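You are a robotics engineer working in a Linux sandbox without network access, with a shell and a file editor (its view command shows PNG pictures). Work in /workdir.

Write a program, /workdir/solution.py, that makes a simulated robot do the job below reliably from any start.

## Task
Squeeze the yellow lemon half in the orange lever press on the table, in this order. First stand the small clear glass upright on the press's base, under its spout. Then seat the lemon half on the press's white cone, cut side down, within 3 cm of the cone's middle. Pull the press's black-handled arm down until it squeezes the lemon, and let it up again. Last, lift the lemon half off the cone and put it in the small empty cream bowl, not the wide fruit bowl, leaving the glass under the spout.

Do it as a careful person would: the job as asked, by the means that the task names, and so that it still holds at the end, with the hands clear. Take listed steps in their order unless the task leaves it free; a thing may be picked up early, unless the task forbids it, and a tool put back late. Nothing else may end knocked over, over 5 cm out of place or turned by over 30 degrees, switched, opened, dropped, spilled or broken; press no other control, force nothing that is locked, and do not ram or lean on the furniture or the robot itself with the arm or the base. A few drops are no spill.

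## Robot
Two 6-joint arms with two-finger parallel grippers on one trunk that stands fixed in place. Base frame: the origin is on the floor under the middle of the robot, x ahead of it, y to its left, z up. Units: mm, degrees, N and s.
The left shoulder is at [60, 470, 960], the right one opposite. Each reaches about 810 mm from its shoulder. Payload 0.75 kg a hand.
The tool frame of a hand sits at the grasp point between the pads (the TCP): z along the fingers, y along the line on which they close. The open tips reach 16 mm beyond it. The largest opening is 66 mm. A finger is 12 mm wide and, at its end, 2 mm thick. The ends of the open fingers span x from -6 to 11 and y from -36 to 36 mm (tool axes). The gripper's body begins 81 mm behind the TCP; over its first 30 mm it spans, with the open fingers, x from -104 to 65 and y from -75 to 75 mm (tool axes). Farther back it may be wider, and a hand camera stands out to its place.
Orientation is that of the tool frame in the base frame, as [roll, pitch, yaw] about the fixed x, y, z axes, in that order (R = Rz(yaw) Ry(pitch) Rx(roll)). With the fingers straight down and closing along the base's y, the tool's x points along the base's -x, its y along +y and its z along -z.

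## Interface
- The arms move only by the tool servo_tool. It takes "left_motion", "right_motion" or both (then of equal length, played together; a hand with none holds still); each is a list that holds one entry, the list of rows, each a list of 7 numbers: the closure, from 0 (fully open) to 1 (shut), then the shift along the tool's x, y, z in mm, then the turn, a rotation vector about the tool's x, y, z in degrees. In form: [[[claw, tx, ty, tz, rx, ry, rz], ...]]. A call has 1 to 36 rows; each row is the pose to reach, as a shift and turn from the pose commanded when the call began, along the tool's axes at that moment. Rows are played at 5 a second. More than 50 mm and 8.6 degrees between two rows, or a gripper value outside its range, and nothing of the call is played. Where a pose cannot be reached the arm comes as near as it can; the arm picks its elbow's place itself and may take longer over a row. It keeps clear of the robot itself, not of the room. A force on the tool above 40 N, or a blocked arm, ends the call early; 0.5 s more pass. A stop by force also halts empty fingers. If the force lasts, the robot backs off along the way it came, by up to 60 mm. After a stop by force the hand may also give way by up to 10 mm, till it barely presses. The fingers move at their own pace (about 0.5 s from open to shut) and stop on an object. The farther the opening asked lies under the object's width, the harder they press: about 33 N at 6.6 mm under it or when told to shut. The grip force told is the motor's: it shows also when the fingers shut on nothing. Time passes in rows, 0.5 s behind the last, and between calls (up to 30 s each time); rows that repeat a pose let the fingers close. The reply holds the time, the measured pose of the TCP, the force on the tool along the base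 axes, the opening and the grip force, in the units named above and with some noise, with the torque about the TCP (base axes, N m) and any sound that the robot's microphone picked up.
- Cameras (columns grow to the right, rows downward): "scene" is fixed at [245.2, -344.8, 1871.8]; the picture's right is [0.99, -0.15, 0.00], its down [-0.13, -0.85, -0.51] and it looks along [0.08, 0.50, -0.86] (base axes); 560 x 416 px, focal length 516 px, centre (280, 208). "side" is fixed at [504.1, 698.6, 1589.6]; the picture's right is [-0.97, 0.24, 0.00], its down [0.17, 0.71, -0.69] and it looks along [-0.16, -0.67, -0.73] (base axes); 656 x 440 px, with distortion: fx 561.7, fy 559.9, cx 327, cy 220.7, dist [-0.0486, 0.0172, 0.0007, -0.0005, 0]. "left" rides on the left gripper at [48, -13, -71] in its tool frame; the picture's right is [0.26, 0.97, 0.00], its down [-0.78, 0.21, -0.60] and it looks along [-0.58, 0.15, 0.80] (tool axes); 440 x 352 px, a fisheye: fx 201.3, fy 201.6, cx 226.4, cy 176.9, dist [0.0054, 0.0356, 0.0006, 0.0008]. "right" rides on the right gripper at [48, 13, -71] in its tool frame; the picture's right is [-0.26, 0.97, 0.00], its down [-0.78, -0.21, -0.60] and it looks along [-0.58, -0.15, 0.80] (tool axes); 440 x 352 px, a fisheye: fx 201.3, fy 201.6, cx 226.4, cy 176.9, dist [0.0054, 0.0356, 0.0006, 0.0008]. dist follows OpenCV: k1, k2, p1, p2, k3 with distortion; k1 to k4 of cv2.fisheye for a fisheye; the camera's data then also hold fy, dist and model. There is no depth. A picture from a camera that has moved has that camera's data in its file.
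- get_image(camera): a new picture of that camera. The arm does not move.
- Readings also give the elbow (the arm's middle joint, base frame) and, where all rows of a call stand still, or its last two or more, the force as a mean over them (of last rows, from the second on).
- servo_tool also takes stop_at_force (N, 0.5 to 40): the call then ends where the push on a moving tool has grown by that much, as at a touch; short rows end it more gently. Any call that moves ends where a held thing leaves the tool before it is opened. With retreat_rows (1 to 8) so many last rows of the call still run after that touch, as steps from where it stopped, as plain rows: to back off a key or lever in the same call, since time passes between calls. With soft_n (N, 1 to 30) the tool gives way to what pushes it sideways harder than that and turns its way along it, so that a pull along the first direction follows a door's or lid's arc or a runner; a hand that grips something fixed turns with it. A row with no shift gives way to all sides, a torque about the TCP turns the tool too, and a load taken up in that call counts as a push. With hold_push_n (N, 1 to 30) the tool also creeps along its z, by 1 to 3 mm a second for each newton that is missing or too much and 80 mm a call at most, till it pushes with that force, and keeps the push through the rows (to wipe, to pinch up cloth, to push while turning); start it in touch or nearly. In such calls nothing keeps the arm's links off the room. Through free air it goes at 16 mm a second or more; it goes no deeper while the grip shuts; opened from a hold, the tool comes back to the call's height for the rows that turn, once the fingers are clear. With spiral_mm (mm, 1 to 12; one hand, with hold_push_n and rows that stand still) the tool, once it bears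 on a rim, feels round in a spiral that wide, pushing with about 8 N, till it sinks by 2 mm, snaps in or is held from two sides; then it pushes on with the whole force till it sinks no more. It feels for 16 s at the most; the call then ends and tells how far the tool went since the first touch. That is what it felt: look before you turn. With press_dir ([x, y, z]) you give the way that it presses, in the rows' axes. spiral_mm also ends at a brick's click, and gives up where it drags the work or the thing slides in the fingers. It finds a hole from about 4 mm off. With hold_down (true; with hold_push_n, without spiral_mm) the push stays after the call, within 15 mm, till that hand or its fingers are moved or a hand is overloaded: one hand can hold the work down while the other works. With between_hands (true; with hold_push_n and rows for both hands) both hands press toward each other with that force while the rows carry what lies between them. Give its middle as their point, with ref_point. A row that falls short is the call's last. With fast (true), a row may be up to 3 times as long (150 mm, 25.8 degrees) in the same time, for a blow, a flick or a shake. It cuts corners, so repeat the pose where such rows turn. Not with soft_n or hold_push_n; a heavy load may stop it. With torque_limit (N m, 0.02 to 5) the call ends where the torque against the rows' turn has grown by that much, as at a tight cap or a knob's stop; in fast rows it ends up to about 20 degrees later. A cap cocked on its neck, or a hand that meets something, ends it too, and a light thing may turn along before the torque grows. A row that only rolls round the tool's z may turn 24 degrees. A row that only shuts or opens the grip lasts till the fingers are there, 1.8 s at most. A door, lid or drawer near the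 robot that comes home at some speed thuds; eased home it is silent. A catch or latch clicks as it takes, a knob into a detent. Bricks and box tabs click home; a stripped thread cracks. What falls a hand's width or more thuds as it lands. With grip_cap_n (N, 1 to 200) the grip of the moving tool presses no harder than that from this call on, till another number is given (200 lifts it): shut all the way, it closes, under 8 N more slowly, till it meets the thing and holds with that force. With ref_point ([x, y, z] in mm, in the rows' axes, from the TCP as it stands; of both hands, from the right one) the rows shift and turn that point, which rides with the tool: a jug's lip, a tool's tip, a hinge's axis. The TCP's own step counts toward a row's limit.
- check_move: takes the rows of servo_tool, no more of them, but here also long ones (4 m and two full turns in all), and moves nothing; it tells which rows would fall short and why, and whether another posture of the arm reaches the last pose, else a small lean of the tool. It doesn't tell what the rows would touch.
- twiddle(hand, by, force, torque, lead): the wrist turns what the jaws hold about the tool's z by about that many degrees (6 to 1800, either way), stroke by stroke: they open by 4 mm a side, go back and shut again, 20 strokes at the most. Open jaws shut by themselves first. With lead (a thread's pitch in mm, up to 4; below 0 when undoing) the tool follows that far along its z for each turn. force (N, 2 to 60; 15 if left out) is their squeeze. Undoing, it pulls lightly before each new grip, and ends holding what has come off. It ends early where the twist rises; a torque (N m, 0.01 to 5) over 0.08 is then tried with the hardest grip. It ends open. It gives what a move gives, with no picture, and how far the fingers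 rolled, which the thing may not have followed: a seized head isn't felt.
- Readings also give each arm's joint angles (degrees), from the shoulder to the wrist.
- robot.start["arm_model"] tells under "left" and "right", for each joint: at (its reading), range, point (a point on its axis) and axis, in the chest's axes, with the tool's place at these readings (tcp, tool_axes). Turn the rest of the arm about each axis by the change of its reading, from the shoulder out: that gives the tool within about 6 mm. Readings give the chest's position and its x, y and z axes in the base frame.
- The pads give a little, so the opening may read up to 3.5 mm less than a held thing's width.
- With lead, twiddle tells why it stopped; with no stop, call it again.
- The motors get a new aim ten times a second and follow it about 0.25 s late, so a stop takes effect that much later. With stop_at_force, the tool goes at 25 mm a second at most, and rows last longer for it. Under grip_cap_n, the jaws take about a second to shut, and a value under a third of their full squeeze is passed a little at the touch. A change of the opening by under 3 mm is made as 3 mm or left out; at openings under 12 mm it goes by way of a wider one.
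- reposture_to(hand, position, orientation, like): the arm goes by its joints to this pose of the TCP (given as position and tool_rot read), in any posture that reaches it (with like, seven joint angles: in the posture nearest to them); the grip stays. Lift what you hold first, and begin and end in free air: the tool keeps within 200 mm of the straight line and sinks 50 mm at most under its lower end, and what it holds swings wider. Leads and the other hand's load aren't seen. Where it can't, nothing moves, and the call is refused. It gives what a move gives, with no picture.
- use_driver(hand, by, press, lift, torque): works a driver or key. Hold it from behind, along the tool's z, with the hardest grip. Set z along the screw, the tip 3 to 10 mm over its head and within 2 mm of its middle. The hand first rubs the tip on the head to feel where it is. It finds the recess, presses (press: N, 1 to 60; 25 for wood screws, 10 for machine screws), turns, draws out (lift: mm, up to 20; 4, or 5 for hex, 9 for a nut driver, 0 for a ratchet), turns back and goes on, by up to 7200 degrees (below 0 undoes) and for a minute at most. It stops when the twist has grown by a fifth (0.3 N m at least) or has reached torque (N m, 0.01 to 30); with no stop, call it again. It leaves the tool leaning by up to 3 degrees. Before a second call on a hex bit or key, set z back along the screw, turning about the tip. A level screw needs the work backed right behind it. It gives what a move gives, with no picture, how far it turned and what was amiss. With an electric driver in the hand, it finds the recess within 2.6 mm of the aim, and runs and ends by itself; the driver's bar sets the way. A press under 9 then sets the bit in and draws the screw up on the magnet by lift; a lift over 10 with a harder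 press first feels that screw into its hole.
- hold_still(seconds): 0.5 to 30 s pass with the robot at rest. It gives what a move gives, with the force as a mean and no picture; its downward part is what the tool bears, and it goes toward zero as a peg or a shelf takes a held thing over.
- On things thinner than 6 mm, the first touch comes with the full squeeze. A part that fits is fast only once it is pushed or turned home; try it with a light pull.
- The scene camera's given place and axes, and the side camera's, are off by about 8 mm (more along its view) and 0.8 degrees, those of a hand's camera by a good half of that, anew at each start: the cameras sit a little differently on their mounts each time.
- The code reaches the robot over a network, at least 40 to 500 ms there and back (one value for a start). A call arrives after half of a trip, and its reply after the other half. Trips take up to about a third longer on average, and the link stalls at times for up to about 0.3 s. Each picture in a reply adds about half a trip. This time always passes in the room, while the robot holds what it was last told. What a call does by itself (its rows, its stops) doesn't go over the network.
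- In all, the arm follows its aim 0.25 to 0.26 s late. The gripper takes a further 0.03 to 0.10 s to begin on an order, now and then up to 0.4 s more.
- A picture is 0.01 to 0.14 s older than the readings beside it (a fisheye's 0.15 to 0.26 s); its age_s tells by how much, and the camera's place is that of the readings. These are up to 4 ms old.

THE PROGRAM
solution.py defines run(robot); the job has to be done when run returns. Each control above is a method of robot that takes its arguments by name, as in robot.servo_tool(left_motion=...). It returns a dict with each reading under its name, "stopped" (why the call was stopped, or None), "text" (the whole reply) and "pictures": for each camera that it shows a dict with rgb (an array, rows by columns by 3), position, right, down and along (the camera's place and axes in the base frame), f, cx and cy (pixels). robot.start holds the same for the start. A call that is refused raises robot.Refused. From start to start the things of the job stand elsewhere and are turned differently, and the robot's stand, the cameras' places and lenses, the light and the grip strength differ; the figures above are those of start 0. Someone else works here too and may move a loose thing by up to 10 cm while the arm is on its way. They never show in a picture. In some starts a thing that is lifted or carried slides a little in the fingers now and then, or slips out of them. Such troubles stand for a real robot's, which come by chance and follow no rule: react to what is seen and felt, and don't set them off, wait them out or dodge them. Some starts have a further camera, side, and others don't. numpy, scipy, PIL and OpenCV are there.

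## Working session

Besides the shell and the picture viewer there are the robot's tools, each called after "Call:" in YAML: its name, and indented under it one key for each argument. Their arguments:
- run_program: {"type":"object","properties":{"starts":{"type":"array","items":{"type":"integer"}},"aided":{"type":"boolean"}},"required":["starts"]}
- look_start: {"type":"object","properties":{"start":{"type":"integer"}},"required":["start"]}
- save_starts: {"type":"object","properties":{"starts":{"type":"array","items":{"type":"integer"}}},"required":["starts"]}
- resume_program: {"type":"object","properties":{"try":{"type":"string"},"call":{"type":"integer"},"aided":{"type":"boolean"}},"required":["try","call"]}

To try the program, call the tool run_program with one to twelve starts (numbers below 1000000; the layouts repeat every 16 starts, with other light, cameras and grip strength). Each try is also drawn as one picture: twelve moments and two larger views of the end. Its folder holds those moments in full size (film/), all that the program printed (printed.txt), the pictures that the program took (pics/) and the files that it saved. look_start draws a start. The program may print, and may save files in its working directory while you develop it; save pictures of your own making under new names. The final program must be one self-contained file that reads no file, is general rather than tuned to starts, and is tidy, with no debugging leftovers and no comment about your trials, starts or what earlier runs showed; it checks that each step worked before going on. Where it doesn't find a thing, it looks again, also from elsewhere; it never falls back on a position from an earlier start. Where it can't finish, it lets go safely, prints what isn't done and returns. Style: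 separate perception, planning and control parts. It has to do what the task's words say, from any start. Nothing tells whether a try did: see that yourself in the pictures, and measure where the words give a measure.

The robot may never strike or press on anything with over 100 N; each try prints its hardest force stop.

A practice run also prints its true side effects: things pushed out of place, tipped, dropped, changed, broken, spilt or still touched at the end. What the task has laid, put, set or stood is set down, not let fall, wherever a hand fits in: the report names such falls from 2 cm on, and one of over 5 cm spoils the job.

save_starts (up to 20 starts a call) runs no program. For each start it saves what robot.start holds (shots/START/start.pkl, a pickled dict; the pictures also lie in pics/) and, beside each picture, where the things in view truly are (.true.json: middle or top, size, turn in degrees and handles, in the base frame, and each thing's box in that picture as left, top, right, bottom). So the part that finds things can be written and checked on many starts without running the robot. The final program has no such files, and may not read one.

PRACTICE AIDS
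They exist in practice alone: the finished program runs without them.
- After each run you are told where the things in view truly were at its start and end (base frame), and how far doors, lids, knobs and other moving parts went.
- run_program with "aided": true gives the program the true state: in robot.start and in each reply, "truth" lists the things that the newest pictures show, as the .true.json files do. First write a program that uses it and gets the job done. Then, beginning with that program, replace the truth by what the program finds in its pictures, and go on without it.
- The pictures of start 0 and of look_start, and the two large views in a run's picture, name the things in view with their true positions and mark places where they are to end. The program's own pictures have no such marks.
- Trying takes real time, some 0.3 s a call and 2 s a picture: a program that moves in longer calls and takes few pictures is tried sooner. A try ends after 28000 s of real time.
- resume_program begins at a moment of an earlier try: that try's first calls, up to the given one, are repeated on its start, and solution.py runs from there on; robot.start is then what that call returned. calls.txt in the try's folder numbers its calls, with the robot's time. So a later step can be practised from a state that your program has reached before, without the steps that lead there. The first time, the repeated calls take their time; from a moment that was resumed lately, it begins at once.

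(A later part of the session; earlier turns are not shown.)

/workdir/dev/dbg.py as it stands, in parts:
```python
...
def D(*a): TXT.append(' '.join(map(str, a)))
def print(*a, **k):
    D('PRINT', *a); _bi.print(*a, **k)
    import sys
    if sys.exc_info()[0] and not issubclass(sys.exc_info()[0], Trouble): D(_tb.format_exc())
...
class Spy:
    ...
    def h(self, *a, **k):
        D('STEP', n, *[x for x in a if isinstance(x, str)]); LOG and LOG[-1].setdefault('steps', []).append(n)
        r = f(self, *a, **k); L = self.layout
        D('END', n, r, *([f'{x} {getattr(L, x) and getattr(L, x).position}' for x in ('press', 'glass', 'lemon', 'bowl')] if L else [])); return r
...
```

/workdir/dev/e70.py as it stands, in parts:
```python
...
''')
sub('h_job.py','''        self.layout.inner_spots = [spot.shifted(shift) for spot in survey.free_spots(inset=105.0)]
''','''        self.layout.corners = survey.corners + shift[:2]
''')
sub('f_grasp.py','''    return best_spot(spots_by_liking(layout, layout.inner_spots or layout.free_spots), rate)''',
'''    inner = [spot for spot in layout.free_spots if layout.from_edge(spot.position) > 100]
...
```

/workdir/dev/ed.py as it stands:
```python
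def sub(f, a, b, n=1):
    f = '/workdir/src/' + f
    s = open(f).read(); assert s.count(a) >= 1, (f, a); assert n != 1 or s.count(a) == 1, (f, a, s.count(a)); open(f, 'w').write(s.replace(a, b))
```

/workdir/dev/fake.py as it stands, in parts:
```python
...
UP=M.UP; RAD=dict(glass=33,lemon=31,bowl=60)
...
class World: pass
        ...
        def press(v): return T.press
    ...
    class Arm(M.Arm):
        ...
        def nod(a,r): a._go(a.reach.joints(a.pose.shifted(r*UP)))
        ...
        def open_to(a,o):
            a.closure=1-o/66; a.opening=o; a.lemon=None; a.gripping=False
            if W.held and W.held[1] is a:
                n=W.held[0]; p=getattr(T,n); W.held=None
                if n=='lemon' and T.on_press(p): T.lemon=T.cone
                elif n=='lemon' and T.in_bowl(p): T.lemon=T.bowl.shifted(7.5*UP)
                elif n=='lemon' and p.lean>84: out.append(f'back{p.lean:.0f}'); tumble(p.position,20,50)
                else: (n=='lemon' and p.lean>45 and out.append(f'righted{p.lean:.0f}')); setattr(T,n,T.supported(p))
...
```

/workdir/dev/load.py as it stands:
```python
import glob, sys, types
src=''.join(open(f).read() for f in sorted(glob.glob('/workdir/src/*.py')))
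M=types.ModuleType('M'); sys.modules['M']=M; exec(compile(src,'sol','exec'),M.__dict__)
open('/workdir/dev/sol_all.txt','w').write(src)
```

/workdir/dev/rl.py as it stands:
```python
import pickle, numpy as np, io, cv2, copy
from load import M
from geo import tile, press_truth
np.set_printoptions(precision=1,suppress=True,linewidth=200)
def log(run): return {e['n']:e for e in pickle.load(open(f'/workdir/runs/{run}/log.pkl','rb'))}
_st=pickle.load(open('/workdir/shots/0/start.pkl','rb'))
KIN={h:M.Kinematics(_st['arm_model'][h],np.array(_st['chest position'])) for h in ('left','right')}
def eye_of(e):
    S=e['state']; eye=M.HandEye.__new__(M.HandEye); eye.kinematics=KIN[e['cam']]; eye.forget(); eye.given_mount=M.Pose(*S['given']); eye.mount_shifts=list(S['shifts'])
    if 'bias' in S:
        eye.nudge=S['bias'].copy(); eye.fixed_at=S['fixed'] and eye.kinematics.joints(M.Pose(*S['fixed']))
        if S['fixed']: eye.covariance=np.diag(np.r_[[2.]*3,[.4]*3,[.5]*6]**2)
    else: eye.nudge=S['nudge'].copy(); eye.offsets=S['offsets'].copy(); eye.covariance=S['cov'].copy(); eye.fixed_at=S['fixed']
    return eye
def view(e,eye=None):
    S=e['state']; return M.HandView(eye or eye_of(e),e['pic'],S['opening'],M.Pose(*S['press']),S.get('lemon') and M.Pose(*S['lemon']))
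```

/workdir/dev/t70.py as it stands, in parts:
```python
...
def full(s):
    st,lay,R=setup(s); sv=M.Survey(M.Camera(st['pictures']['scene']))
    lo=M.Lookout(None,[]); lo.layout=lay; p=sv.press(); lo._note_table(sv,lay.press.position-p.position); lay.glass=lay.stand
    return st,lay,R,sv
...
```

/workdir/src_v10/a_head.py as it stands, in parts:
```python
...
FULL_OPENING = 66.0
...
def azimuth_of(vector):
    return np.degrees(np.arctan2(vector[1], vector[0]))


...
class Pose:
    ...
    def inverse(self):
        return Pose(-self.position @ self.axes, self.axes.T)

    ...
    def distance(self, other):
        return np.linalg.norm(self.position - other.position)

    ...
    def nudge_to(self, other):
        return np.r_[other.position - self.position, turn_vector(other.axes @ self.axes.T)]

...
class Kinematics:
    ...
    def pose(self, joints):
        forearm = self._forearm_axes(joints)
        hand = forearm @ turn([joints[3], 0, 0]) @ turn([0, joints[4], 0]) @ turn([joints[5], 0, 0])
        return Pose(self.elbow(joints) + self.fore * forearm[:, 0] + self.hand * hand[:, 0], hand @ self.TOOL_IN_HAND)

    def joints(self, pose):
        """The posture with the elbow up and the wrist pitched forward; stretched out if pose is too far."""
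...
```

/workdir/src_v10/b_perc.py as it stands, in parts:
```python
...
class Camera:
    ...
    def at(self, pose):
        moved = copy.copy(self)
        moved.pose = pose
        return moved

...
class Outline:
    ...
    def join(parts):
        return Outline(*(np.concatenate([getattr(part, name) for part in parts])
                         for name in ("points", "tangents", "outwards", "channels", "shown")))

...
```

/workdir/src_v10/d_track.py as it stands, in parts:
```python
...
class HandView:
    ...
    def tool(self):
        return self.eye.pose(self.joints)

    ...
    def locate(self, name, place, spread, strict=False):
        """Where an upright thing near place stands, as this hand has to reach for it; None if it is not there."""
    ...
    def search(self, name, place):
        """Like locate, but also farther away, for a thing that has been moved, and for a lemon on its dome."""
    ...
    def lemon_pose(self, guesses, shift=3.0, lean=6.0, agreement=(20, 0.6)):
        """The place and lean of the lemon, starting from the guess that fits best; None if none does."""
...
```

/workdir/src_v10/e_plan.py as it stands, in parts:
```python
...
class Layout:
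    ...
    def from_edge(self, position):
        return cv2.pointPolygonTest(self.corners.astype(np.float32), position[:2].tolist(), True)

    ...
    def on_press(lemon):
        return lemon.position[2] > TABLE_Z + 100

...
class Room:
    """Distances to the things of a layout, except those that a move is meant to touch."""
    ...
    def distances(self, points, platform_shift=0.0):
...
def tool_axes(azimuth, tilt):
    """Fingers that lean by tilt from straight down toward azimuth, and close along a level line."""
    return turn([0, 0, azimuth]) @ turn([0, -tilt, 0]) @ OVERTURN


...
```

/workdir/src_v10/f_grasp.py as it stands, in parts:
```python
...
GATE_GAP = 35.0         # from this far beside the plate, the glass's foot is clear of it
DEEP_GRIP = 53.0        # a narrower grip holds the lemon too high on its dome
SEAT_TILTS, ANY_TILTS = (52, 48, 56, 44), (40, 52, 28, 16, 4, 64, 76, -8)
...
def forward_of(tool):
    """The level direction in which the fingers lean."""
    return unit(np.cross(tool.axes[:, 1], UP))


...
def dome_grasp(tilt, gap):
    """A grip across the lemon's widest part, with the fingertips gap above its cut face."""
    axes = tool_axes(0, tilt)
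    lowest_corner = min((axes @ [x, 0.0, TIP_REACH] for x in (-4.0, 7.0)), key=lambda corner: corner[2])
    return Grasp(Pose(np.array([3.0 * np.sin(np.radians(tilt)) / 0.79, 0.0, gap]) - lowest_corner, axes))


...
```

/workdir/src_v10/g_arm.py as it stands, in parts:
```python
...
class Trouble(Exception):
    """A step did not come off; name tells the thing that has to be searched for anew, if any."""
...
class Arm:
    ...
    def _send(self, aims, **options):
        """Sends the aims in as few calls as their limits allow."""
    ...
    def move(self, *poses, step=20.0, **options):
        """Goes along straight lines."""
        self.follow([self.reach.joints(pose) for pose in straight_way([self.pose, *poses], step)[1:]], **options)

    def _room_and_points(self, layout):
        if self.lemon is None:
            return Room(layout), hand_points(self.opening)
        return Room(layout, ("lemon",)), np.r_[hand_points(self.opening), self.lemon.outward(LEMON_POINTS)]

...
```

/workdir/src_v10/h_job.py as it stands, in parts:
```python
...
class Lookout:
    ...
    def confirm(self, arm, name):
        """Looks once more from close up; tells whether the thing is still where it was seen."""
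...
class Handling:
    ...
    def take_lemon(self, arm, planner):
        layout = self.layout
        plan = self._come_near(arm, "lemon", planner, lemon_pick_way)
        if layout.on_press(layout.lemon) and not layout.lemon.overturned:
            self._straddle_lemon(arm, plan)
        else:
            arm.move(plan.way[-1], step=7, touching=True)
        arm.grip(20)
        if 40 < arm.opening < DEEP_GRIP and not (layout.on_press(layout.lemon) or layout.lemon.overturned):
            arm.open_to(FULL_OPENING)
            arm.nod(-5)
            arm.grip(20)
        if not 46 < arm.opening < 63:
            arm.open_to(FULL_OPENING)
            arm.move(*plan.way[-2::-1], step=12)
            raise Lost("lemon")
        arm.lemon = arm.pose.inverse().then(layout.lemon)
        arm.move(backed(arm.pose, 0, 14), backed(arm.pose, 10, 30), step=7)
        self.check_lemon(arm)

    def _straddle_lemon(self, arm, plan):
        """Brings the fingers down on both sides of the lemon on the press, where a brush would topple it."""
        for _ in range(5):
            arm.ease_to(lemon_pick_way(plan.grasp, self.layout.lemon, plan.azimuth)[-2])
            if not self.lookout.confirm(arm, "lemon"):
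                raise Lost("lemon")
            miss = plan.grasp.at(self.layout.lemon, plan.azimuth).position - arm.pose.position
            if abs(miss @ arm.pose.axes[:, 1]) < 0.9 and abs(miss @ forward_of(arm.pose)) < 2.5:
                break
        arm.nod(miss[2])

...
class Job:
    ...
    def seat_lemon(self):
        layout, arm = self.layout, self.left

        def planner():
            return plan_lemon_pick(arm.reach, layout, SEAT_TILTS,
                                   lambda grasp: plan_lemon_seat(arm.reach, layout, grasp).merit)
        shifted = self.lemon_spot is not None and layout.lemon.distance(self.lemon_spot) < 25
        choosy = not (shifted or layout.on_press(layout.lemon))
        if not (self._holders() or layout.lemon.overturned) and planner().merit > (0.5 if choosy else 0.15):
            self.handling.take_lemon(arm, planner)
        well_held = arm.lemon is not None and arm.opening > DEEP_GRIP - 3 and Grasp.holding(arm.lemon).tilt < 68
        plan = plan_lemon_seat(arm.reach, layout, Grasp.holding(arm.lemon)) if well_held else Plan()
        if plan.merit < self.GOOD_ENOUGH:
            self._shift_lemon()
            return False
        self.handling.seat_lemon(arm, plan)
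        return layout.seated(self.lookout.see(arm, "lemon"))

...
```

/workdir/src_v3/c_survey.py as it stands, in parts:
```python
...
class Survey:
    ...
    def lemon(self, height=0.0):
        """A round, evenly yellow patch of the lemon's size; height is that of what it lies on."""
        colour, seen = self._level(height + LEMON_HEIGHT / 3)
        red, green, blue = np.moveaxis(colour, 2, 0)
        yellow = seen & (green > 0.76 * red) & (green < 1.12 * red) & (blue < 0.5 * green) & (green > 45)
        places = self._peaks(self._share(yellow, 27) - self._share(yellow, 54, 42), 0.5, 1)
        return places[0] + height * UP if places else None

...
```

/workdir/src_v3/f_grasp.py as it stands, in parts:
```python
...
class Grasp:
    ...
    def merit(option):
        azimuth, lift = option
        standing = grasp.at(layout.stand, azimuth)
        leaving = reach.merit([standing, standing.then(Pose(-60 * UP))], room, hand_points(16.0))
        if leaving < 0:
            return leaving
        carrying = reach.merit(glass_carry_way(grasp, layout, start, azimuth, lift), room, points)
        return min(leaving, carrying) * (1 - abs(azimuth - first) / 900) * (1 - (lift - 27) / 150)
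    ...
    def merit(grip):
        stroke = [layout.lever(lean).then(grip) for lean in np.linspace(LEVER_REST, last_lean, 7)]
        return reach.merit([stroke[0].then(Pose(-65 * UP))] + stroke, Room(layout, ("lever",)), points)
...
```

```bash
cd /workdir/dev; cat > t76.py <<'EOF'
# table picks: lean seen at the close look, shortfall of the move, depth after the lift
from rl import *
import glob,re
for f in sorted(glob.glob('/workdir/runs/*/dbg.txt')):
    run=f.split('/')[-2]
    if int(run[:3]) not in (26,27,34): continue
    T=open(f).read().split('\n'); L=None
    for i,l in enumerate(T):
        if l.startswith('PLAN plan_lemon_pick'): plan=l[21:].split()
        if 'take_lemon.grip' in l and 'take_lemon.move' in T[i-1] and 'locate lemon' in T[i-2]:
            n=int(re.search(r'#(\d+)',l)[1]); L=L or log(run); e=L[n-2]
            if e['kind']!='pic': continue
            v=view(e); place=M.Pose(np.array(list(map(float,re.search(r'-> \[([^]]*)\]',T[i-2])[1].split()))))
            seen=v.locate('lemon',place,4.0); full=v.lemon_pose([seen],2.0,4.0); fw=M.forward_of(v.tool); lf=np.cross(M.UP,fw)
            goal=M.dome_grasp(float(plan[2]),1.5).at(seen,float(plan[6])); h=e['cam']; out=[]
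            for k in (n-1,n):
                r=L[k]['read']; from t13 import rd
                p=v.eye.pose(v.eye.kinematics.joints(rd(r,h))); d=goal.nudge_to(p); out.append(np.array([d[:3]@fw,d[:3]@lf,d[2],d[3:]@fw,d[3:]@lf]))
            d=full.position-seen.position if full else np.zeros(3)
            held=re.search(r'held (\[[^]]*\])',' '.join(T[i+2:i+4])); np.set_printoptions(precision=1,suppress=True,linewidth=220)
            print(run[:3],run[9:],h[0],plan[2],plan[6],'P' if v.sees_press else '-','lean',full and np.degrees(np.arcsin([full.axes[:,2]@fw,full.axes[:,2]@lf])),'d',np.array([d@fw,d@lf,d[2]]),'move',out[0],'grip',out[1][:3],'w',L[n]['read'][h+'_grip_width'],'SLIP' if 'STOP' in T[i+1] else (held and np.array(list(map(float,held[1][1:-1].split())))-M.dome_grasp(float(plan[2]),1.5).tool.inverse().position))
EOF
OMP_NUM_THREADS=1 python3 t76.py
```

```text
026 320 l 16 -130 - lean [1.3 0.5] d [-0.4 -0.1  0.1] move [-1.3  0.4  1.6 -0.1 -0.2] grip [-0.3  0.7  1.5] w 58.7 [-2.1  0.3  2.2]
026 320 l 48 -105 - lean [0.3 0.3] d [-0.2 -0.1 -0. ] move [-0.6  1.7  1.4  0.1  0.1] grip [0.9 0.7 0.2] w 55.4 [-0.8  0.2  1. ]
026 321 l 52 -80 - lean [0.8 0.7] d [-0.6 -0.2 -0. ] move [0.6 0.5 0.5 0.4 0.2] grip [1.6 0.5 0.4] w 56.0 None
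026 322 l 48 -120 - lean [0.4 0.9] d [-0.2 -0.2  0. ] move [-0.7  0.6 -0.4  0.1 -0.1] grip [ 0.   1.3 -0.4] w 58.3 [-1.8  0.5  3.2]
026 323 l 48 -90 - lean [ 2.3 -1. ] d [-1.6  0.2  0.2] move [-3.5  4.9  1.4  0.5  0. ] grip [-1.7  6.3  1. ] w 56.1 [-3.3 -0.4  3.6]
026 324 l 56 -75 - lean [0.2 1. ] d [ 0.2 -0.3 -0.2] move [ 0.4 -1.   1.3  0.2 -0.1] grip [ 1.3 -0.8  2.1] w 58.0 None
026 325 l 44 -90 - lean [0.7 0.1] d [-0.4 -0.1  0. ] move [ 0.4 -0.2 -0.5  0.1  0.3] grip [ 0.8 -0.9 -0.8] w 58.0 [-1.  -0.1  0.9]
026 326 l 48 -85 - lean [0.6 1.5] d [-0.4 -0.3  0.1] move [ 0.   2.   2.4  1.4 -0. ] grip [0.6 1.3 2. ] w 58.1 [-0.   0.3  1.8]
026 327 l 4 -95 - lean [ 0.7 -0.8] d [-0.1  0.1 -0. ] move [-1.1  1.2 -0.6  0.   0.1] grip [ 0.7  1.4 -0.9] w 56.2 [-0.6 -0.1 -0.8]
026 327 l 44 -65 P lean [0.7 0.6] d [-0.4 -0.2  0. ] move [0.2 0.3 0.2 0.  0.3] grip [0.9 1.  0.4] w 58.6 [ 0.1  0.5 -0.1]
026 328 l 48 15 P lean [0.8 0.3] d [-0.4 -0.1 -0.1] move [ 0.2 -0.5 -0.1  0.1  0.1] grip [ 1.3 -1.3  0. ] w 58.5 [0.1 0.3 0.7]
026 329 l 48 -70 P lean [ 1.  -0.1] d [-0.5  0.   0. ] move [-0.2  1.1  0.7  0.2 -0.2] grip [0.9 0.7 0.9] w 58.8 [ 0.2 -0.1  0.8]
026 335 l 44 -85 P lean [ 1.5 -0.3] d [-1.  -0.   0.1] move [-3.1  2.1  0.   0.1  0.2] grip [-1.   1.3 -0. ] w 55.9 [-3.   0.1  2.8]
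027 331 l 44 10 P lean [0.4 0.4] d [-0.2 -0.1 -0. ] move [ 0.2 -0.  -0.2  0.2 -0.2] grip [ 1.6 -0.7  0.3] w 54.7 [0.3 0.4 0.6]
027 346 l 52 -95 - lean [1.3 0.2] d [-0.8 -0.1 -0. ] move [-1.5  1.2  0.2  0.2 -0. ] grip [0.3 1.3 0.1] w 56.8 [-1. -0.  1.]
027 347 l 44 10 P lean [0.6 0.4] d [-0.3 -0.1  0. ] move [ 0.3 -0.8  0.9 -0.2 -0.3] grip [ 1.1 -2.2  1.2] w 54.9 [0.9 0.6 0.7]
027 348 l 48 10 P lean [0.4 0.3] d [-0.3 -0.1 -0. ] move [ 1.2 -0.2 -0.2 -0.3  0.1] grip [ 1.6 -0.8 -0.2] w 56.8 [0.2 0.4 0.3]
027 349 l 48 -90 - lean [1.3 0.5] d [-0.7 -0.1  0. ] move [-1.2  0.3 -0.7  0.1  0.2] grip [-0.8  0.4 -0.7] w 59.1 [-3.1  0.4  2.2]
027 350 l 52 -105 - lean [0.6 0.1] d [-0.4 -0.   0. ] move [-1.2  1.1 -0.1 -0.   0.2] grip [ 0.4  2.3 -0.1] w 55.8 [-1.5  0.1  1. ]
027 352 l 4 -65 P lean [ 0.8 -0.8] d [-0.2  0.1  0.1] move [ 0.2  0.7  0.7  0.  -0.1] grip [ 0.7 -0.2  0.6] w 54.8 [-1.1  0.4  1.1]
027 352 l 44 10 P lean [0.6 0.5] d [-0.4 -0.1  0. ] move [ 0.7  1.   0.4 -0.1 -0.2] grip [ 1.  -0.6  0.1] w 56.4 [-0.3  1.1  0.7]
027 356 l 56 -80 - lean [ 1.3 -0.5] d [-1.3  0.3  0.2] move [-0.9  1.8  1.1  0.3  0.1] grip [-0.1  2.2  1.1] w 59.3 None
027 357 l 44 -90 - lean [ 0.9 -0.4] d [-0.6  0.1  0.1] move [ 0.   1.6  0.6  0.  -0. ] grip [0.9 0.4 1.6] w 56.7 [-0.7  0.1  4.1]
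027 359 l 4 -135 - lean [1.3 0.5] d [-0.2 -0.   0. ] move [-0.   0.2  0.7  0.2  0.1] grip [0.7 0.6 0.6] w 55.2 [-0.6 -0.   0.4]
027 359 l 44 -60 P lean [1.4 0.7] d [-0.9 -0.2  0.1] move [-1.   0.5  2.   0.3  0.1] grip [0.7 2.2 1. ] w 56.0 SLIP
027 359 l 52 -60 P lean [0.8 0.1] d [-0.5 -0.1 -0. ] move [-0.4  1.2 -0.1 -0.4 -0.2] grip [1.  1.8 0.2] w 55.4 [-1.3  0.2  1.1]
027 361 l 16 -5 P lean [ 0.4 -0.2] d [-0.2  0.   0.1] move [-0.1 -0.1 -0.3 -0.2 -0.1] grip [ 1.6 -1.4 -0.6] w 54.7 [ 0.3 -0.2 -0.2]
027 361 l 48 0 P lean [0.3 0.2] d [-0.1 -0.  -0. ] move [ 0.2  0.1  0.1  0.3 -0.4] grip [ 1.2 -1.6 -0.1] w 56.8 [-0.5  0.7  0.9]
027 363 l 44 10 P lean [0.3 0.1] d [-0.2 -0.   0. ] move [ 1.2 -0.6  0.3 -0.2 -0.3] grip [ 1.3 -1.6  0. ] w 55.1 [ 0.2  0.6 -0.4]
034 400 l 16 -130 - lean [ 0.1 -0.1] d [-0.  0. -0.] move [-1.1  0.6 -0.3  0.  -0. ] grip [ 0.9  1.8 -0.3] w 58.4 [-1.1  0.2  1. ]
034 400 l 48 -5 - lean [0.1 0.1] d [-0. -0. -0.] move [ 0.9  0.   0.1 -0.1 -0.1] grip [ 2.  -0.8  0.5] w 55.6 [0.5 0.2 1.4]
034 4004 l 44 -90 - lean [ 0.9 -1. ] d [-0.5  0.2  0.1] move [0.  2.5 0.4 0.2 0.3] grip [0.7 2.3 0.2] w 56.4 SLIP
034 4004 l 44 -90 - lean [ 0.5 -0.5] d [-0.3  0.1  0. ] move [ 0.6 -0.4  0.   0.7  0.2] grip [ 1.1 -0.2  0.1] w 55.5 [0.6 1.  0.7]
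034 4005 l 44 -85 - lean [0.4 0. ] d [-0.2 -0.   0. ] move [-1.1 -0.4 -0.2  0.1  0.1] grip [-0.4 -0.4 -0.4] w 56.2 [-1.5 -0.2  1.7]
034 4006 l 48 -90 - lean [1.3 0.5] d [-0.8 -0.2  0. ] move [-1.2  4.6  5.5  0.6  0.1] grip [1.  1.  5.4] w 55.4 SLIP
034 4006 l 56 -95 - lean [1.4 0.7] d [-1.1 -0.2  0. ] move [-0.   4.4  7.1 -0.1 -0.4] grip [0.5 5.9 7.4] w 53.4 SLIP
034 4006 r 16 -70 - lean [-0.1 -0.3] d [ 0.  0. -0.] move [-0.5 -0.4  0.5 -0.1 -0. ] grip [-0.2 -0.7  0.3] w 56.4 [-1.4 -0.3  1.3]
034 4006 l 48 -35 - lean [0.8 0.5] d [-0.5 -0.2  0.1] move [-0.4 -4.2  1.2 -0.4 -0.2] grip [ 0.7 -4.8  1.1] w 54.5 [-3.9  0.2  6.9]
034 4007 l 4 -95 - lean [ 0.1 -0.9] d [ 0.   0.1 -0. ] move [ 0.1  2.1 -0.5  0.6  0.1] grip [ 0.7  2.3 -0.5] w 55.9 [ 0.3 -0.3  0.1]
034 4007 l 44 25 P lean [ 0.9 -0.1] d [-0.5 -0.   0.1] move [-0.8  1.4  0.1  0.2 -0.1] grip [-0.5  1.1  0.1] w 58.9 [-1.8  0.5  1.5]
034 4007 l 52 -45 - lean [0.3 0.1] d [-0.1 -0.  -0.1] move [ 0.6 -0.   0.5  0.1 -0. ] grip [2.2 1.2 0.9] w 55.8 [-0.4  0.1  1.7]
034 402 l 48 -120 - lean [1.1 0.6] d [-0.7 -0.1  0.1] move [-1.3  0.6 -0.5 -0.1  0.3] grip [-0.1  2.3 -0.1] w 58.9 [-1.3  0.1  1.5]
034 409 l 48 -75 P lean [ 0.5 -0.1] d [-0.3 -0.  -0. ] move [ 0.5  1.5  0.5  0.1 -0.4] grip [2.6 0.1 0.2] w 58.8 [-0.3  0.4 -0.1]
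034 411 l 44 10 P lean [0.3 0.6] d [-0.1 -0.1 -0. ] move [ 1.1 -1.9  2.5  0.  -0.2] grip [ 1.5 -2.   2. ] w 54.5 [1.6 0.7 1.9]
034 412 l 48 10 P lean [0.3 0.2] d [-0.2 -0.1 -0. ] move [ 0.8  0.3  0.7 -0.2  0. ] grip [ 1.6 -0.8 -0. ] w 56.3 [0.1 1.1 0.7]
034 413 l 48 -90 - lean [1.3 0.2] d [-0.9 -0.1  0.1] move [ 0.3  0.8 -0.   0.1  0.2] grip [2.3 2.  0.2] w 59.0 [-1.5  0.2  0.8]
034 414 l 52 -110 - lean [0.8 0. ] d [-0.5 -0.  -0. ] move [-0.9  0.9  1.   0.1  0.1] grip [0.8 1.6 0.8] w 55.7 [-1.6 -0.1  1.6]
034 415 l 44 -85 P lean [0.1 0.5] d [-0.  -0.1 -0. ] move [0.6 1.6 0.5 0.  0. ] grip [1.7 1.9 0.6] w 54.5 [0.6 0.8 1.2]
```

```bash
cd /workdir/dev; cat > e71.py <<'EOF'
from ed import sub
sub('h_job.py','''        if 40 < arm.opening < DEEP_GRIP and not (layout.on_press(layout.lemon) or layout.lemon.overturned):
            arm.open_to(FULL_OPENING)
            arm.nod(-5)
            arm.grip(20)
''','''        if not (layout.on_press(layout.lemon) or layout.lemon.overturned):
            self._deepen_grip(arm, plan)
''')
sub('h_job.py','''    def _straddle_lemon(self, arm, plan):''','''    def _deepen_grip(self, arm, plan):
        """A finger that lands on the lemon's flank holds it too shallow; that grip centres it for a better one."""
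        for _ in range(2):
            if arm.opening < 40 or not self.lookout.confirm(arm, "lemon"):
                return
            grip = plan.grasp.at(self.layout.lemon, plan.azimuth)
            if arm.pose.distance(grip) < 4:
                return
            arm.open_to(FULL_OPENING)
            arm.move(grip, step=3, touching=True)
            arm.grip(20)

    def _straddle_lemon(self, arm, plan):''')
sub('h_job.py','arm.opening > DEEP_GRIP - 3 and','arm.opening > DEEP_GRIP and')
sub('f_grasp.py','DEEP_GRIP = 53.0 ','DEEP_GRIP = 50.0 ')
EOF
python3 e71.py
cat > sab.py <<'EOF'
# development only: drops the lemon once before and once after the squeeze, to practise the recovery
_travel = Arm.travel; _DROPS = []
def _travel2(self, goal, layout):
    phase = any(f.name == 'bowl_lemon' for f in _tb.extract_stack())
    if self.lemon is not None and phase not in _DROPS:
        rng = np.random.default_rng(int(abs(layout.press.position[0] * 1000)) % 100000 + phase)
        spots = [s for s in layout.free_spots if Room(layout, ('table', 'lemon')).distances(s.position[None] + 15 * UP)[0] > 55 and np.linalg.norm((s.position - self.kinematics.shoulder)[:2]) < 600 and layout.from_edge(s.position) > 70]
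        spots.sort(key=lambda s: s.distance(layout.press))
        for k in rng.permutation(min(len(spots), 40)):
            pose = Pose(spots[k].position + 110 * UP, tool_axes(azimuth_of(spots[k].position - self.kinematics.shoulder) + rng.uniform(-30, 30), -70))
            if self.reach.merit([pose], *self._room_and_points(layout)) > 0.7:
                _DROPS.append(phase); D('SABOTAGE', pose.position); _travel(self, pose, layout)
                self.closure = 0.0; self._send([self.aim] * 4); self.closure = 1.0; self._send([self.aim] * 4)
                raise Trouble('sabotage')
        _DROPS.append(phase)
    _travel(self, goal, layout)
Arm.travel = _travel2
EOF
cd ..; ./mk.sh dev/sab.py; python3 dev/lint.py; cd dev;  OMP_NUM_THREADS=1 python3 fake.py none "[1]" 6
```

```text
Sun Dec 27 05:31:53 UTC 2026
unused ['_', 'run']
ok   6 none 106 None n33 c8  ['carry-r'] 9s
```

Call:
run_program:
  starts: [4006,417,418,419,420,424,426,429,430,431]
  aided: true

```text
start 4006: the program ran to its end; ended at 586 s after 181 calls; force stops 1, the hardest at 40 N; side effects: none; picture: runs/035_start4006/film.png
truly, at the start (base frame, mm): juice glass middle [480.0, -183.0, 790.0], turned 31.0 degrees; juice spout stand top [396.0, 58.0, 760.0], turned -91.0 degrees; lemon half middle [295.0, -183.0, 763.0], turned 95.0 degrees; citrus press middle [474.0, 56.0, 858.0], turned -91.0 degrees; citrus press arm middle [551.0, 55.0, 1098.0], turned to -0.0 degrees (shut 0.0, open 78.0); dessert bowl middle [388.0, 234.0, 771.0], turned 89.0 degrees; carrot baby food jar lid middle [380.0, 460.0, 808.0], turned -90.0 degrees; carrot baby food jar middle [380.0, 460.0, 778.0], turned -90.0 degrees; letter block middle [380.0, -340.0, 765.0],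 turned 90.0 degrees; toddler spoon middle [380.0, 350.0, 748.0], turned 102.0 degrees
truly, at the end (base frame, mm): juice glass middle [393.0, 53.0, 806.0], turned 12.0 degrees; juice spout stand top [396.0, 58.0, 760.0], turned -91.0 degrees; lemon half middle [329.0, 386.0, 763.0], turned 109.0 degrees; citrus press middle [474.0, 56.0, 858.0], turned -91.0 degrees; citrus press arm middle [551.0, 55.0, 1098.0], turned to -0.0 degrees (shut 0.0, open 78.0); dessert bowl middle [388.0, 234.0, 771.0], turned 89.0 degrees; carrot baby food jar lid middle [381.0, 466.0, 808.0], turned -85.0 degrees; carrot baby food jar middle [381.0, 466.0, 778.0], turned -85.0 degrees; letter block middle [380.0, -340.0, 765.0], turned 90.0 degrees; toddler spoon middle [380.0, 350.0, 748.0], turned 102.0 degrees
truly, parts that move: citrus press arm turns from 0 (shut) to 78 (open) degrees: -0 at the start, -0 to -0 on the way, -0 at the end; reamer cone slides from 0 (shut) to 4 (open) mm: -0 at the start, -0 to -0 on the way, -0 at the end; left table drawer slides from 0 (shut) to 260 (open) mm: 0 at the start, 0 to 0 on the way, 0 at the end; right table drawer slides from 0 (shut) to 260 (open) mm: 0 at the start, 0 to 0 on the way, 0 at the end
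seat_lemon: the left arm was stopped: stopped in row 6 (left hand): the held thing left the tool; the commanded pose is now the measured one
seat_lemon: the lemon lies otherwise than planned
seat_lemon: the lemon lies otherwise than planned
seat_lemon: sabotage
seat_lemon: the lemon is not where it was
seat_lemon: the lemon is not where it was
seat_lemon: the lemon is not where it was
seat_lemon: the lemon is not where it was
seat_lemon: the lemon is not where it was
seat_lemon: the lemon is not where it was
seat_lemon: the lemon is not where it was
seat_lemon: the lemon lies otherwise than planned
seat_lemon: the lemon is not where it was
seat_lemon: the lemon is not where it was
seat_lemon: the lemon is not where it was
seat_lemon: the lemon is not where it was
seat_lemon: the lemon is not where it was
seat_lemon: the lemon is not where it was
seat_lemon: the lemon lies otherwise than planned
seat_lemon: the left arm was stopped: stopped in row 4 (left hand): the force on the tool passed its limit at 40 N (the readings are from after the stop); the commanded pose is now the measured one
Not done: seat the lemon half on the cone; squeeze the lemon half; put the lemon half in the small bowl; leave the glass under the spout (the left arm was stopped: stopped in row 4 (left hand): the force on the tool passed its limit at 40 N (the readings are from after the stop); the commanded pose is now the measured one).
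cpu 237 calls 181

start 417: the program ran to its end; ended at 203 s after 98 calls; force stops 0; side effects: none; picture: runs/035_start417/film.png
truly, at the start (base frame, mm): juice glass middle [481.0, 16.0, 790.0], turned -41.0 degrees; juice spout stand top [423.0, 150.0, 760.0], turned -90.0 degrees; lemon half middle [307.0, -32.0, 763.0], turned -4.0 degrees; citrus press middle [501.0, 150.0, 858.0], turned -90.0 degrees; citrus press arm middle [578.0, 150.0, 1098.0], turned to -0.0 degrees (shut 0.0, open 78.0); dessert bowl middle [385.0, 321.0, 771.0], turned -103.0 degrees; carrot baby food jar lid middle [380.0, 560.0, 808.0], turned -90.0 degrees; carrot baby food jar middle [380.0, 560.0, 778.0], turned -90.0 degrees; toddler spoon middle [380.0, 450.0, 748.0], turned 102.0 degrees
truly, at the end (base frame, mm): juice glass middle [416.0, 146.0, 806.0], turned -47.0 degrees; juice spout stand top [423.0, 150.0, 760.0], turned -90.0 degrees; lemon half middle [382.0, 323.0, 772.0], turned 41.0 degrees; citrus press middle [501.0, 150.0, 858.0], turned -90.0 degrees; citrus press arm middle [578.0, 150.0, 1098.0], turned to -0.0 degrees (shut 0.0, open 78.0); dessert bowl middle [385.0, 321.0, 771.0], turned -103.0 degrees; carrot baby food jar lid middle [380.0, 560.0, 808.0], turned -90.0 degrees; carrot baby food jar middle [380.0, 560.0, 778.0], turned -90.0 degrees; toddler spoon middle [380.0, 450.0, 748.0], turned 102.0 degrees
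truly, parts that move: citrus press arm turns from 0 (shut) to 78 (open) degrees: -0 at the start, -0 to 62.9 on the way, -0 at the end; reamer cone slides from 0 (shut) to 4 (open) mm: -0 at the start, -0 to 4 on the way, -0 at the end; right table drawer slides from 0 (shut) to 260 (open) mm: 0 at the start, 0 to 0 on the way, 0 at the end; left table drawer slides from 0 (shut) to 260 (open) mm: 0 at the start, 0 to 0 on the way, 0 at the end; nook window sash slides from 0 (shut) to 470 (open) mm: -0 at the start, -0 to -0 on the way, -0 at the end
cpu 34 calls 98

start 418: the program ran to its end; ended at 200 s after 107 calls; force stops 0; side effects: none; picture: runs/035_start418/film.png
truly, at the start (base frame, mm): juice glass middle [482.0, -9.0, 790.0], turned -99.0 degrees; juice spout stand top [486.0, 142.0, 760.0], turned -86.0 degrees; lemon half middle [293.0, 13.0, 763.0], turned 100.0 degrees; citrus press middle [564.0, 148.0, 858.0], turned -86.0 degrees; citrus press arm middle [641.0, 153.0, 1098.0], turned to -0.0 degrees (shut 0.0, open 78.0); dessert bowl middle [411.0, 324.0, 771.0], turned 29.0 degrees; carrot baby food jar lid middle [380.0, 560.0, 808.0], turned -90.0 degrees; carrot baby food jar middle [380.0, 560.0, 778.0], turned -90.0 degrees; toddler spoon middle [380.0, 450.0, 748.0], turned 102.0 degrees
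truly, at the end (base frame, mm): juice glass middle [478.0, 138.0, 806.0], turned -109.0 degrees; juice spout stand top [486.0, 142.0, 760.0], turned -86.0 degrees; lemon half middle [405.0, 325.0, 772.0], turned -177.0 degrees; citrus press middle [564.0, 148.0, 858.0], turned -86.0 degrees; citrus press arm middle [641.0, 153.0, 1098.0], turned to -0.0 degrees (shut 0.0, open 78.0); dessert bowl middle [411.0, 324.0, 771.0], turned 29.0 degrees; carrot baby food jar lid middle [380.0, 560.0, 808.0], turned -90.0 degrees; carrot baby food jar middle [380.0, 560.0, 778.0], turned -90.0 degrees; toddler spoon middle [380.0, 450.0, 748.0], turned 102.0 degrees
truly, parts that move: citrus press arm turns from 0 (shut) to 78 (open) degrees: -0 at the start, -0 to 62.7 on the way, -0 at the end; reamer cone slides from 0 (shut) to 4 (open) mm: -0 at the start, -0 to 4 on the way, -0 at the end; nook window sash slides from 0 (shut) to 470 (open) mm: -0 at the start, -0 to -0 on the way, -0 at the end
cpu 37 calls 107

start 419: the program ran to its end; ended at 229 s after 99 calls; force stops 0; side effects: none; picture: runs/035_start419/film.png
truly, at the start (base frame, mm): juice glass middle [430.0, 1.0, 790.0], turned 94.0 degrees; juice spout stand top [440.0, 128.0, 760.0], turned -92.0 degrees; lemon half middle [291.0, 23.0, 763.0], turned 55.0 degrees; citrus press middle [518.0, 126.0, 858.0], turned -92.0 degrees; citrus press arm middle [595.0, 123.0, 1098.0], turned to -0.0 degrees (shut 0.0, open 78.0); dessert bowl middle [376.0, 316.0, 771.0], turned -19.0 degrees; carrot baby food jar lid middle [380.0, 560.0, 808.0], turned -90.0 degrees; carrot baby food jar middle [380.0, 560.0, 778.0], turned -90.0 degrees; toddler spoon middle [380.0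, 450.0, 748.0], turned 102.0 degrees
truly, at the end (base frame, mm): juice glass middle [447.0, 134.0, 806.0], turned 117.0 degrees; juice spout stand top [440.0, 128.0, 760.0], turned -92.0 degrees; lemon half middle [373.0, 319.0, 772.0], turned 123.0 degrees; citrus press middle [518.0, 126.0, 858.0], turned -92.0 degrees; citrus press arm middle [595.0, 123.0, 1098.0], turned to -0.0 degrees (shut 0.0, open 78.0); dessert bowl middle [376.0, 316.0, 771.0], turned -19.0 degrees; carrot baby food jar lid middle [380.0, 560.0, 808.0], turned -90.0 degrees; carrot baby food jar middle [380.0, 560.0, 778.0], turned -90.0 degrees; toddler spoon middle [380.0, 450.0, 748.0], turned 102.0 degrees
truly, parts that move: citrus press arm turns from 0 (shut) to 78 (open) degrees: -0 at the start, -0 to 62.9 on the way, -0 at the end; reamer cone slides from 0 (shut) to 4 (open) mm: -0 at the start, -0 to 4 on the way, -0 at the end; left table drawer slides from 0 (shut) to 260 (open) mm: 0 at the start, 0 to 0 on the way, 0 at the end; nook window sash slides from 0 (shut) to 470 (open) mm: -0 at the start, -0 to -0 on the way, -0 at the end
cpu 33 calls 99

start 420: the program ran to its end; ended at 198 s after 105 calls; force stops 0; side effects: none; picture: runs/035_start420/film.png
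truly, at the start (base frame, mm): juice glass middle [420.0, -39.0, 790.0], turned 37.0 degrees; juice spout stand top [411.0, 109.0, 760.0], turned -93.0 degrees; lemon half middle [316.0, -77.0, 763.0], turned 99.0 degrees; citrus press middle [489.0, 106.0, 858.0], turned -93.0 degrees; citrus press arm middle [566.0, 102.0, 1098.0], turned to -0.0 degrees (shut 0.0, open 78.0); dessert bowl middle [333.0, 269.0, 771.0], turned -102.0 degrees; carrot baby food jar lid middle [330.0, 510.0, 808.0], turned -90.0 degrees; carrot baby food jar middle [330.0, 510.0, 778.0], turned -90.0 degrees; toddler spoon middle [330.0, 400.0, 748.0], turned 102.0 degrees; letter block middle [330.0, -290.0, 765.0], turned 90.0 degrees
truly, at the end (base frame, mm): juice glass middle [409.0, 115.0, 806.0], turned 45.0 degrees; juice spout stand top [411.0, 110.0, 760.0], turned -93.0 degrees; lemon half middle [327.0, 273.0, 773.0], turned 167.0 degrees; citrus press middle [489.0, 106.0, 858.0], turned -93.0 degrees; citrus press arm middle [566.0, 102.0, 1098.0], turned to -0.0 degrees (shut 0.0, open 78.0); dessert bowl middle [333.0, 269.0, 771.0], turned -102.0 degrees; carrot baby food jar lid middle [330.0, 510.0, 808.0], turned -90.0 degrees; carrot baby food jar middle [330.0, 510.0, 778.0], turned -90.0 degrees; toddler spoon middle [330.0, 400.0, 748.0], turned 102.0 degrees; letter block middle [330.0, -290.0, 765.0], turned 90.0 degrees
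truly, parts that move: citrus press arm turns from 0 (shut) to 78 (open) degrees: -0 at the start, -0 to 62.9 on the way, -0 at the end; reamer cone slides from 0 (shut) to 4 (open) mm: -0 at the start, -0 to 4 on the way, -0 at the end; nook window sash slides from 0 (shut) to 470 (open) mm: -0 at the start, -0 to -0 on the way, -0 at the end
cpu 35 calls 105

start 424: the program ran to its end; ended at 211 s after 95 calls; force stops 0; side effects: none; picture: runs/035_start424/film.png
truly, at the start (base frame, mm): juice glass middle [441.0, -23.0, 790.0], turned -22.0 degrees; juice spout stand top [423.0, 150.0, 760.0], turned -90.0 degrees; lemon half middle [339.0, -33.0, 763.0], turned -77.0 degrees; citrus press middle [501.0, 150.0, 858.0], turned -90.0 degrees; citrus press arm middle [578.0, 150.0, 1098.0], turned to -0.0 degrees (shut 0.0, open 78.0); dessert bowl middle [440.0, 315.0, 771.0], turned -70.0 degrees; carrot baby food jar lid middle [380.0, 560.0, 808.0], turned -90.0 degrees; carrot baby food jar middle [380.0, 560.0, 778.0], turned -90.0 degrees; toddler spoon middle [380.0, 450.0, 748.0], turned 102.0 degrees
truly, at the end (base frame, mm): juice glass middle [418.0, 151.0, 806.0], turned -19.0 degrees; juice spout stand top [423.0, 150.0, 760.0], turned -90.0 degrees; lemon half middle [436.0, 317.0, 772.0], turned -43.0 degrees; citrus press middle [501.0, 150.0, 858.0], turned -90.0 degrees; citrus press arm middle [578.0, 150.0, 1098.0], turned to -0.0 degrees (shut 0.0, open 78.0); dessert bowl middle [440.0, 315.0, 771.0], turned -70.0 degrees; carrot baby food jar lid middle [380.0, 560.0, 808.0], turned -90.0 degrees; carrot baby food jar middle [380.0, 560.0, 778.0], turned -90.0 degrees; toddler spoon middle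 [380.0, 450.0, 748.0], turned 102.0 degrees
truly, parts that move: citrus press arm turns from 0 (shut) to 78 (open) degrees: -0 at the start, -0 to 62.9 on the way, -0 at the end; reamer cone slides from 0 (shut) to 4 (open) mm: -0 at the start, -0 to 4 on the way, -0 at the end; left table drawer slides from 0 (shut) to 260 (open) mm: 0 at the start, 0 to 0 on the way, 0 at the end; nook window sash slides from 0 (shut) to 470 (open) mm: -0 at the start, -0 to -0 on the way, -0 at the end
cpu 34 calls 95

start 426: the program ran to its end; ended at 199 s after 100 calls; force stops 0; side effects: none; picture: runs/035_start426/film.png
truly, at the start (base frame, mm): juice glass middle [475.0, -80.0, 790.0], turned 96.0 degrees; juice spout stand top [484.0, 133.0, 760.0], turned -84.0 degrees; lemon half middle [326.0, 20.0, 763.0], turned 163.0 degrees; citrus press middle [561.0, 141.0, 858.0], turned -84.0 degrees; citrus press arm middle [637.0, 149.0, 1098.0], turned to -0.0 degrees (shut 0.0, open 78.0); dessert bowl middle [475.0, 334.0, 771.0], turned -94.0 degrees; carrot baby food jar lid middle [380.0, 560.0, 808.0], turned -90.0 degrees; carrot baby food jar middle [380.0, 560.0, 778.0], turned -90.0 degrees; toddler spoon middle [380.0, 450.0, 748.0], turned 102.0 degrees
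truly, at the end (base frame, mm): juice glass middle [475.0, 129.0, 806.0], turned 105.0 degrees; juice spout stand top [484.0, 133.0, 760.0], turned -84.0 degrees; lemon half middle [472.0, 336.0, 772.0], turned -132.0 degrees; citrus press middle [561.0, 141.0, 858.0], turned -84.0 degrees; citrus press arm middle [637.0, 149.0, 1098.0], turned to -0.0 degrees (shut 0.0, open 78.0); dessert bowl middle [475.0, 334.0, 771.0], turned -94.0 degrees; carrot baby food jar lid middle [380.0, 560.0, 808.0], turned -90.0 degrees; carrot baby food jar middle [380.0, 560.0, 778.0], turned -90.0 degrees; toddler spoon middle [380.0, 450.0, 748.0], turned 102.0 degrees
truly, parts that move: citrus press arm turns from 0 (shut) to 78 (open) degrees: -0 at the start, -0 to 62.9 on the way, -0 at the end; reamer cone slides from 0 (shut) to 4 (open) mm: -0 at the start, -0 to 4 on the way, -0 at the end; nook window sash slides from 0 (shut) to 470 (open) mm: -0 at the start, -0 to -0 on the way, -0 at the end
cpu 39 calls 100

start 429: the program ran to its end; ended at 191 s after 95 calls; force stops 0; side effects: none; picture: runs/035_start429/film.png
truly, at the start (base frame, mm): juice glass middle [463.0, 0.0, 790.0], turned -158.0 degrees; juice spout stand top [423.0, 150.0, 760.0], turned -90.0 degrees; lemon half middle [286.0, 29.0, 763.0], turned 90.0 degrees; citrus press middle [501.0, 150.0, 858.0], turned -90.0 degrees; citrus press arm middle [578.0, 150.0, 1098.0], turned to -0.0 degrees (shut 0.0, open 78.0); dessert bowl middle [436.0, 313.0, 771.0], turned 179.0 degrees; carrot baby food jar lid middle [380.0, 560.0, 808.0], turned -90.0 degrees; carrot baby food jar middle [380.0, 560.0, 778.0], turned -90.0 degrees; toddler spoon middle [380.0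, 450.0, 748.0], turned 102.0 degrees
truly, at the end (base frame, mm): juice glass middle [420.0, 145.0, 806.0], turned -172.0 degrees; juice spout stand top [423.0, 150.0, 760.0], turned -90.0 degrees; lemon half middle [431.0, 316.0, 772.0], turned 168.0 degrees; citrus press middle [501.0, 150.0, 858.0], turned -90.0 degrees; citrus press arm middle [578.0, 150.0, 1098.0], turned to -0.0 degrees (shut 0.0, open 78.0); dessert bowl middle [436.0, 313.0, 771.0], turned 179.0 degrees; carrot baby food jar lid middle [380.0, 560.0, 808.0], turned -90.0 degrees; carrot baby food jar middle [380.0, 560.0, 778.0], turned -90.0 degrees; toddler spoon middle [380.0, 450.0, 748.0], turned 102.0 degrees
truly, parts that move: citrus press arm turns from 0 (shut) to 78 (open) degrees: -0 at the start, -0 to 62.8 on the way, -0 at the end; reamer cone slides from 0 (shut) to 4 (open) mm: -0 at the start, -0 to 4 on the way, -0 at the end; left table drawer slides from 0 (shut) to 260 (open) mm: 0 at the start, 0 to 0 on the way, 0 at the end; nook window sash slides from 0 (shut) to 470 (open) mm: -0 at the start, -0 to -0 on the way, -0 at the end
cpu 31 calls 95

start 430: the program ran to its end; ended at 242 s after 106 calls; force stops 0; side effects: none; picture: runs/035_start430/film.png
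truly, at the start (base frame, mm): juice glass middle [419.0, 82.0, 790.0], turned 8.0 degrees; juice spout stand top [485.0, 267.0, 760.0], turned -100.0 degrees; lemon half middle [300.0, 131.0, 763.0], turned 176.0 degrees; citrus press middle [562.0, 253.0, 858.0], turned -100.0 degrees; citrus press arm middle [638.0, 240.0, 1098.0], turned to -0.0 degrees (shut 0.0, open 78.0); dessert bowl middle [395.0, 421.0, 771.0], turned -3.0 degrees; carrot baby food jar lid middle [380.0, 660.0, 808.0], turned -90.0 degrees; toddler spoon middle [380.0, 550.0, 748.0], turned 102.0 degrees; carrot baby food jar middle [380.0, 660.0, 778.0], turned -90.0 degrees; reamer cone middle [601.0, 247.0, 914.0], slid to -0.0 (shut 0.0, open 4.0)
truly, at the end (base frame, mm): juice glass middle [480.0, 266.0, 806.0], turned 11.0 degrees; juice spout stand top [485.0, 267.0, 760.0], turned -100.0 degrees; lemon half middle [395.0, 422.0, 770.0], turned -125.0 degrees; citrus press middle [562.0, 253.0, 858.0], turned -100.0 degrees; citrus press arm middle [638.0, 240.0, 1098.0], turned to -0.0 degrees (shut 0.0, open 78.0); dessert bowl middle [395.0, 421.0, 771.0], turned -3.0 degrees; carrot baby food jar lid middle [380.0, 660.0, 808.0], turned -90.0 degrees; toddler spoon middle [380.0, 550.0, 748.0], turned 102.0 degrees; carrot baby food jar middle [380.0, 660.0, 778.0], turned -90.0 degrees; reamer cone middle [601.0, 247.0, 914.0], slid to -0.0 (shut 0.0, open 4.0)
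truly, parts that move: citrus press arm turns from 0 (shut) to 78 (open) degrees: -0 at the start, -0 to 63.4 on the way, -0 at the end; reamer cone slides from 0 (shut) to 4 (open) mm: -0 at the start, -0 to 4 on the way, -0 at the end; left table drawer slides from 0 (shut) to 260 (open) mm: 0 at the start, 0 to 0 on the way, 0 at the end; right table drawer slides from 0 (shut) to 260 (open) mm: 0 at the start, 0 to 0 on the way, 0 at the end; nook window sash slides from 0 (shut) to 470 (open) mm: -0 at the start, -0 to -0 on the way, -0 at the end
cpu 42 calls 106

start 431: the program ran to its end; ended at 259 s after 110 calls; force stops 0; side effects: none; picture: runs/035_start431/film.png
truly, at the start (base frame, mm): juice glass middle [487.0, -65.0, 790.0], turned 1.0 degrees; juice spout stand top [423.0, 150.0, 760.0], turned -90.0 degrees; lemon half middle [291.0, 87.0, 763.0], turned 125.0 degrees; citrus press middle [501.0, 150.0, 858.0], turned -90.0 degrees; citrus press arm middle [578.0, 150.0, 1098.0], turned to -0.0 degrees (shut 0.0, open 78.0); dessert bowl middle [360.0, 308.0, 771.0], turned -79.0 degrees; carrot baby food jar lid middle [380.0, 560.0, 808.0], turned -90.0 degrees; carrot baby food jar middle [380.0, 560.0, 778.0], turned -90.0 degrees; toddler spoon middle [380.0, 450.0, 748.0], turned 102.0 degrees
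truly, at the end (base frame, mm): juice glass middle [414.0, 146.0, 806.0], turned 2.0 degrees; juice spout stand top [423.0, 150.0, 760.0], turned -90.0 degrees; lemon half middle [357.0, 311.0, 772.0], turned -177.0 degrees; citrus press middle [501.0, 150.0, 858.0], turned -90.0 degrees; citrus press arm middle [578.0, 150.0, 1098.0], turned to -0.0 degrees (shut 0.0, open 78.0); dessert bowl middle [360.0, 308.0, 771.0], turned -79.0 degrees; carrot baby food jar lid middle [380.0, 560.0, 808.0], turned -90.0 degrees; carrot baby food jar middle [380.0, 560.0, 778.0], turned -90.0 degrees; toddler spoon middle [380.0, 450.0, 748.0], turned 102.0 degrees
truly, parts that move: citrus press arm turns from 0 (shut) to 78 (open) degrees: -0 at the start, -0 to 63.2 on the way, -0 at the end; reamer cone slides from 0 (shut) to 4 (open) mm: -0 at the start, -0 to 4 on the way, -0 at the end; left table drawer slides from 0 (shut) to 260 (open) mm: 0 at the start, 0 to 0 on the way, 0 at the end; nook window sash slides from 0 (shut) to 470 (open) mm: -0 at the start, -0 to -0 on the way, -0 at the end
cpu 43 calls 110
```

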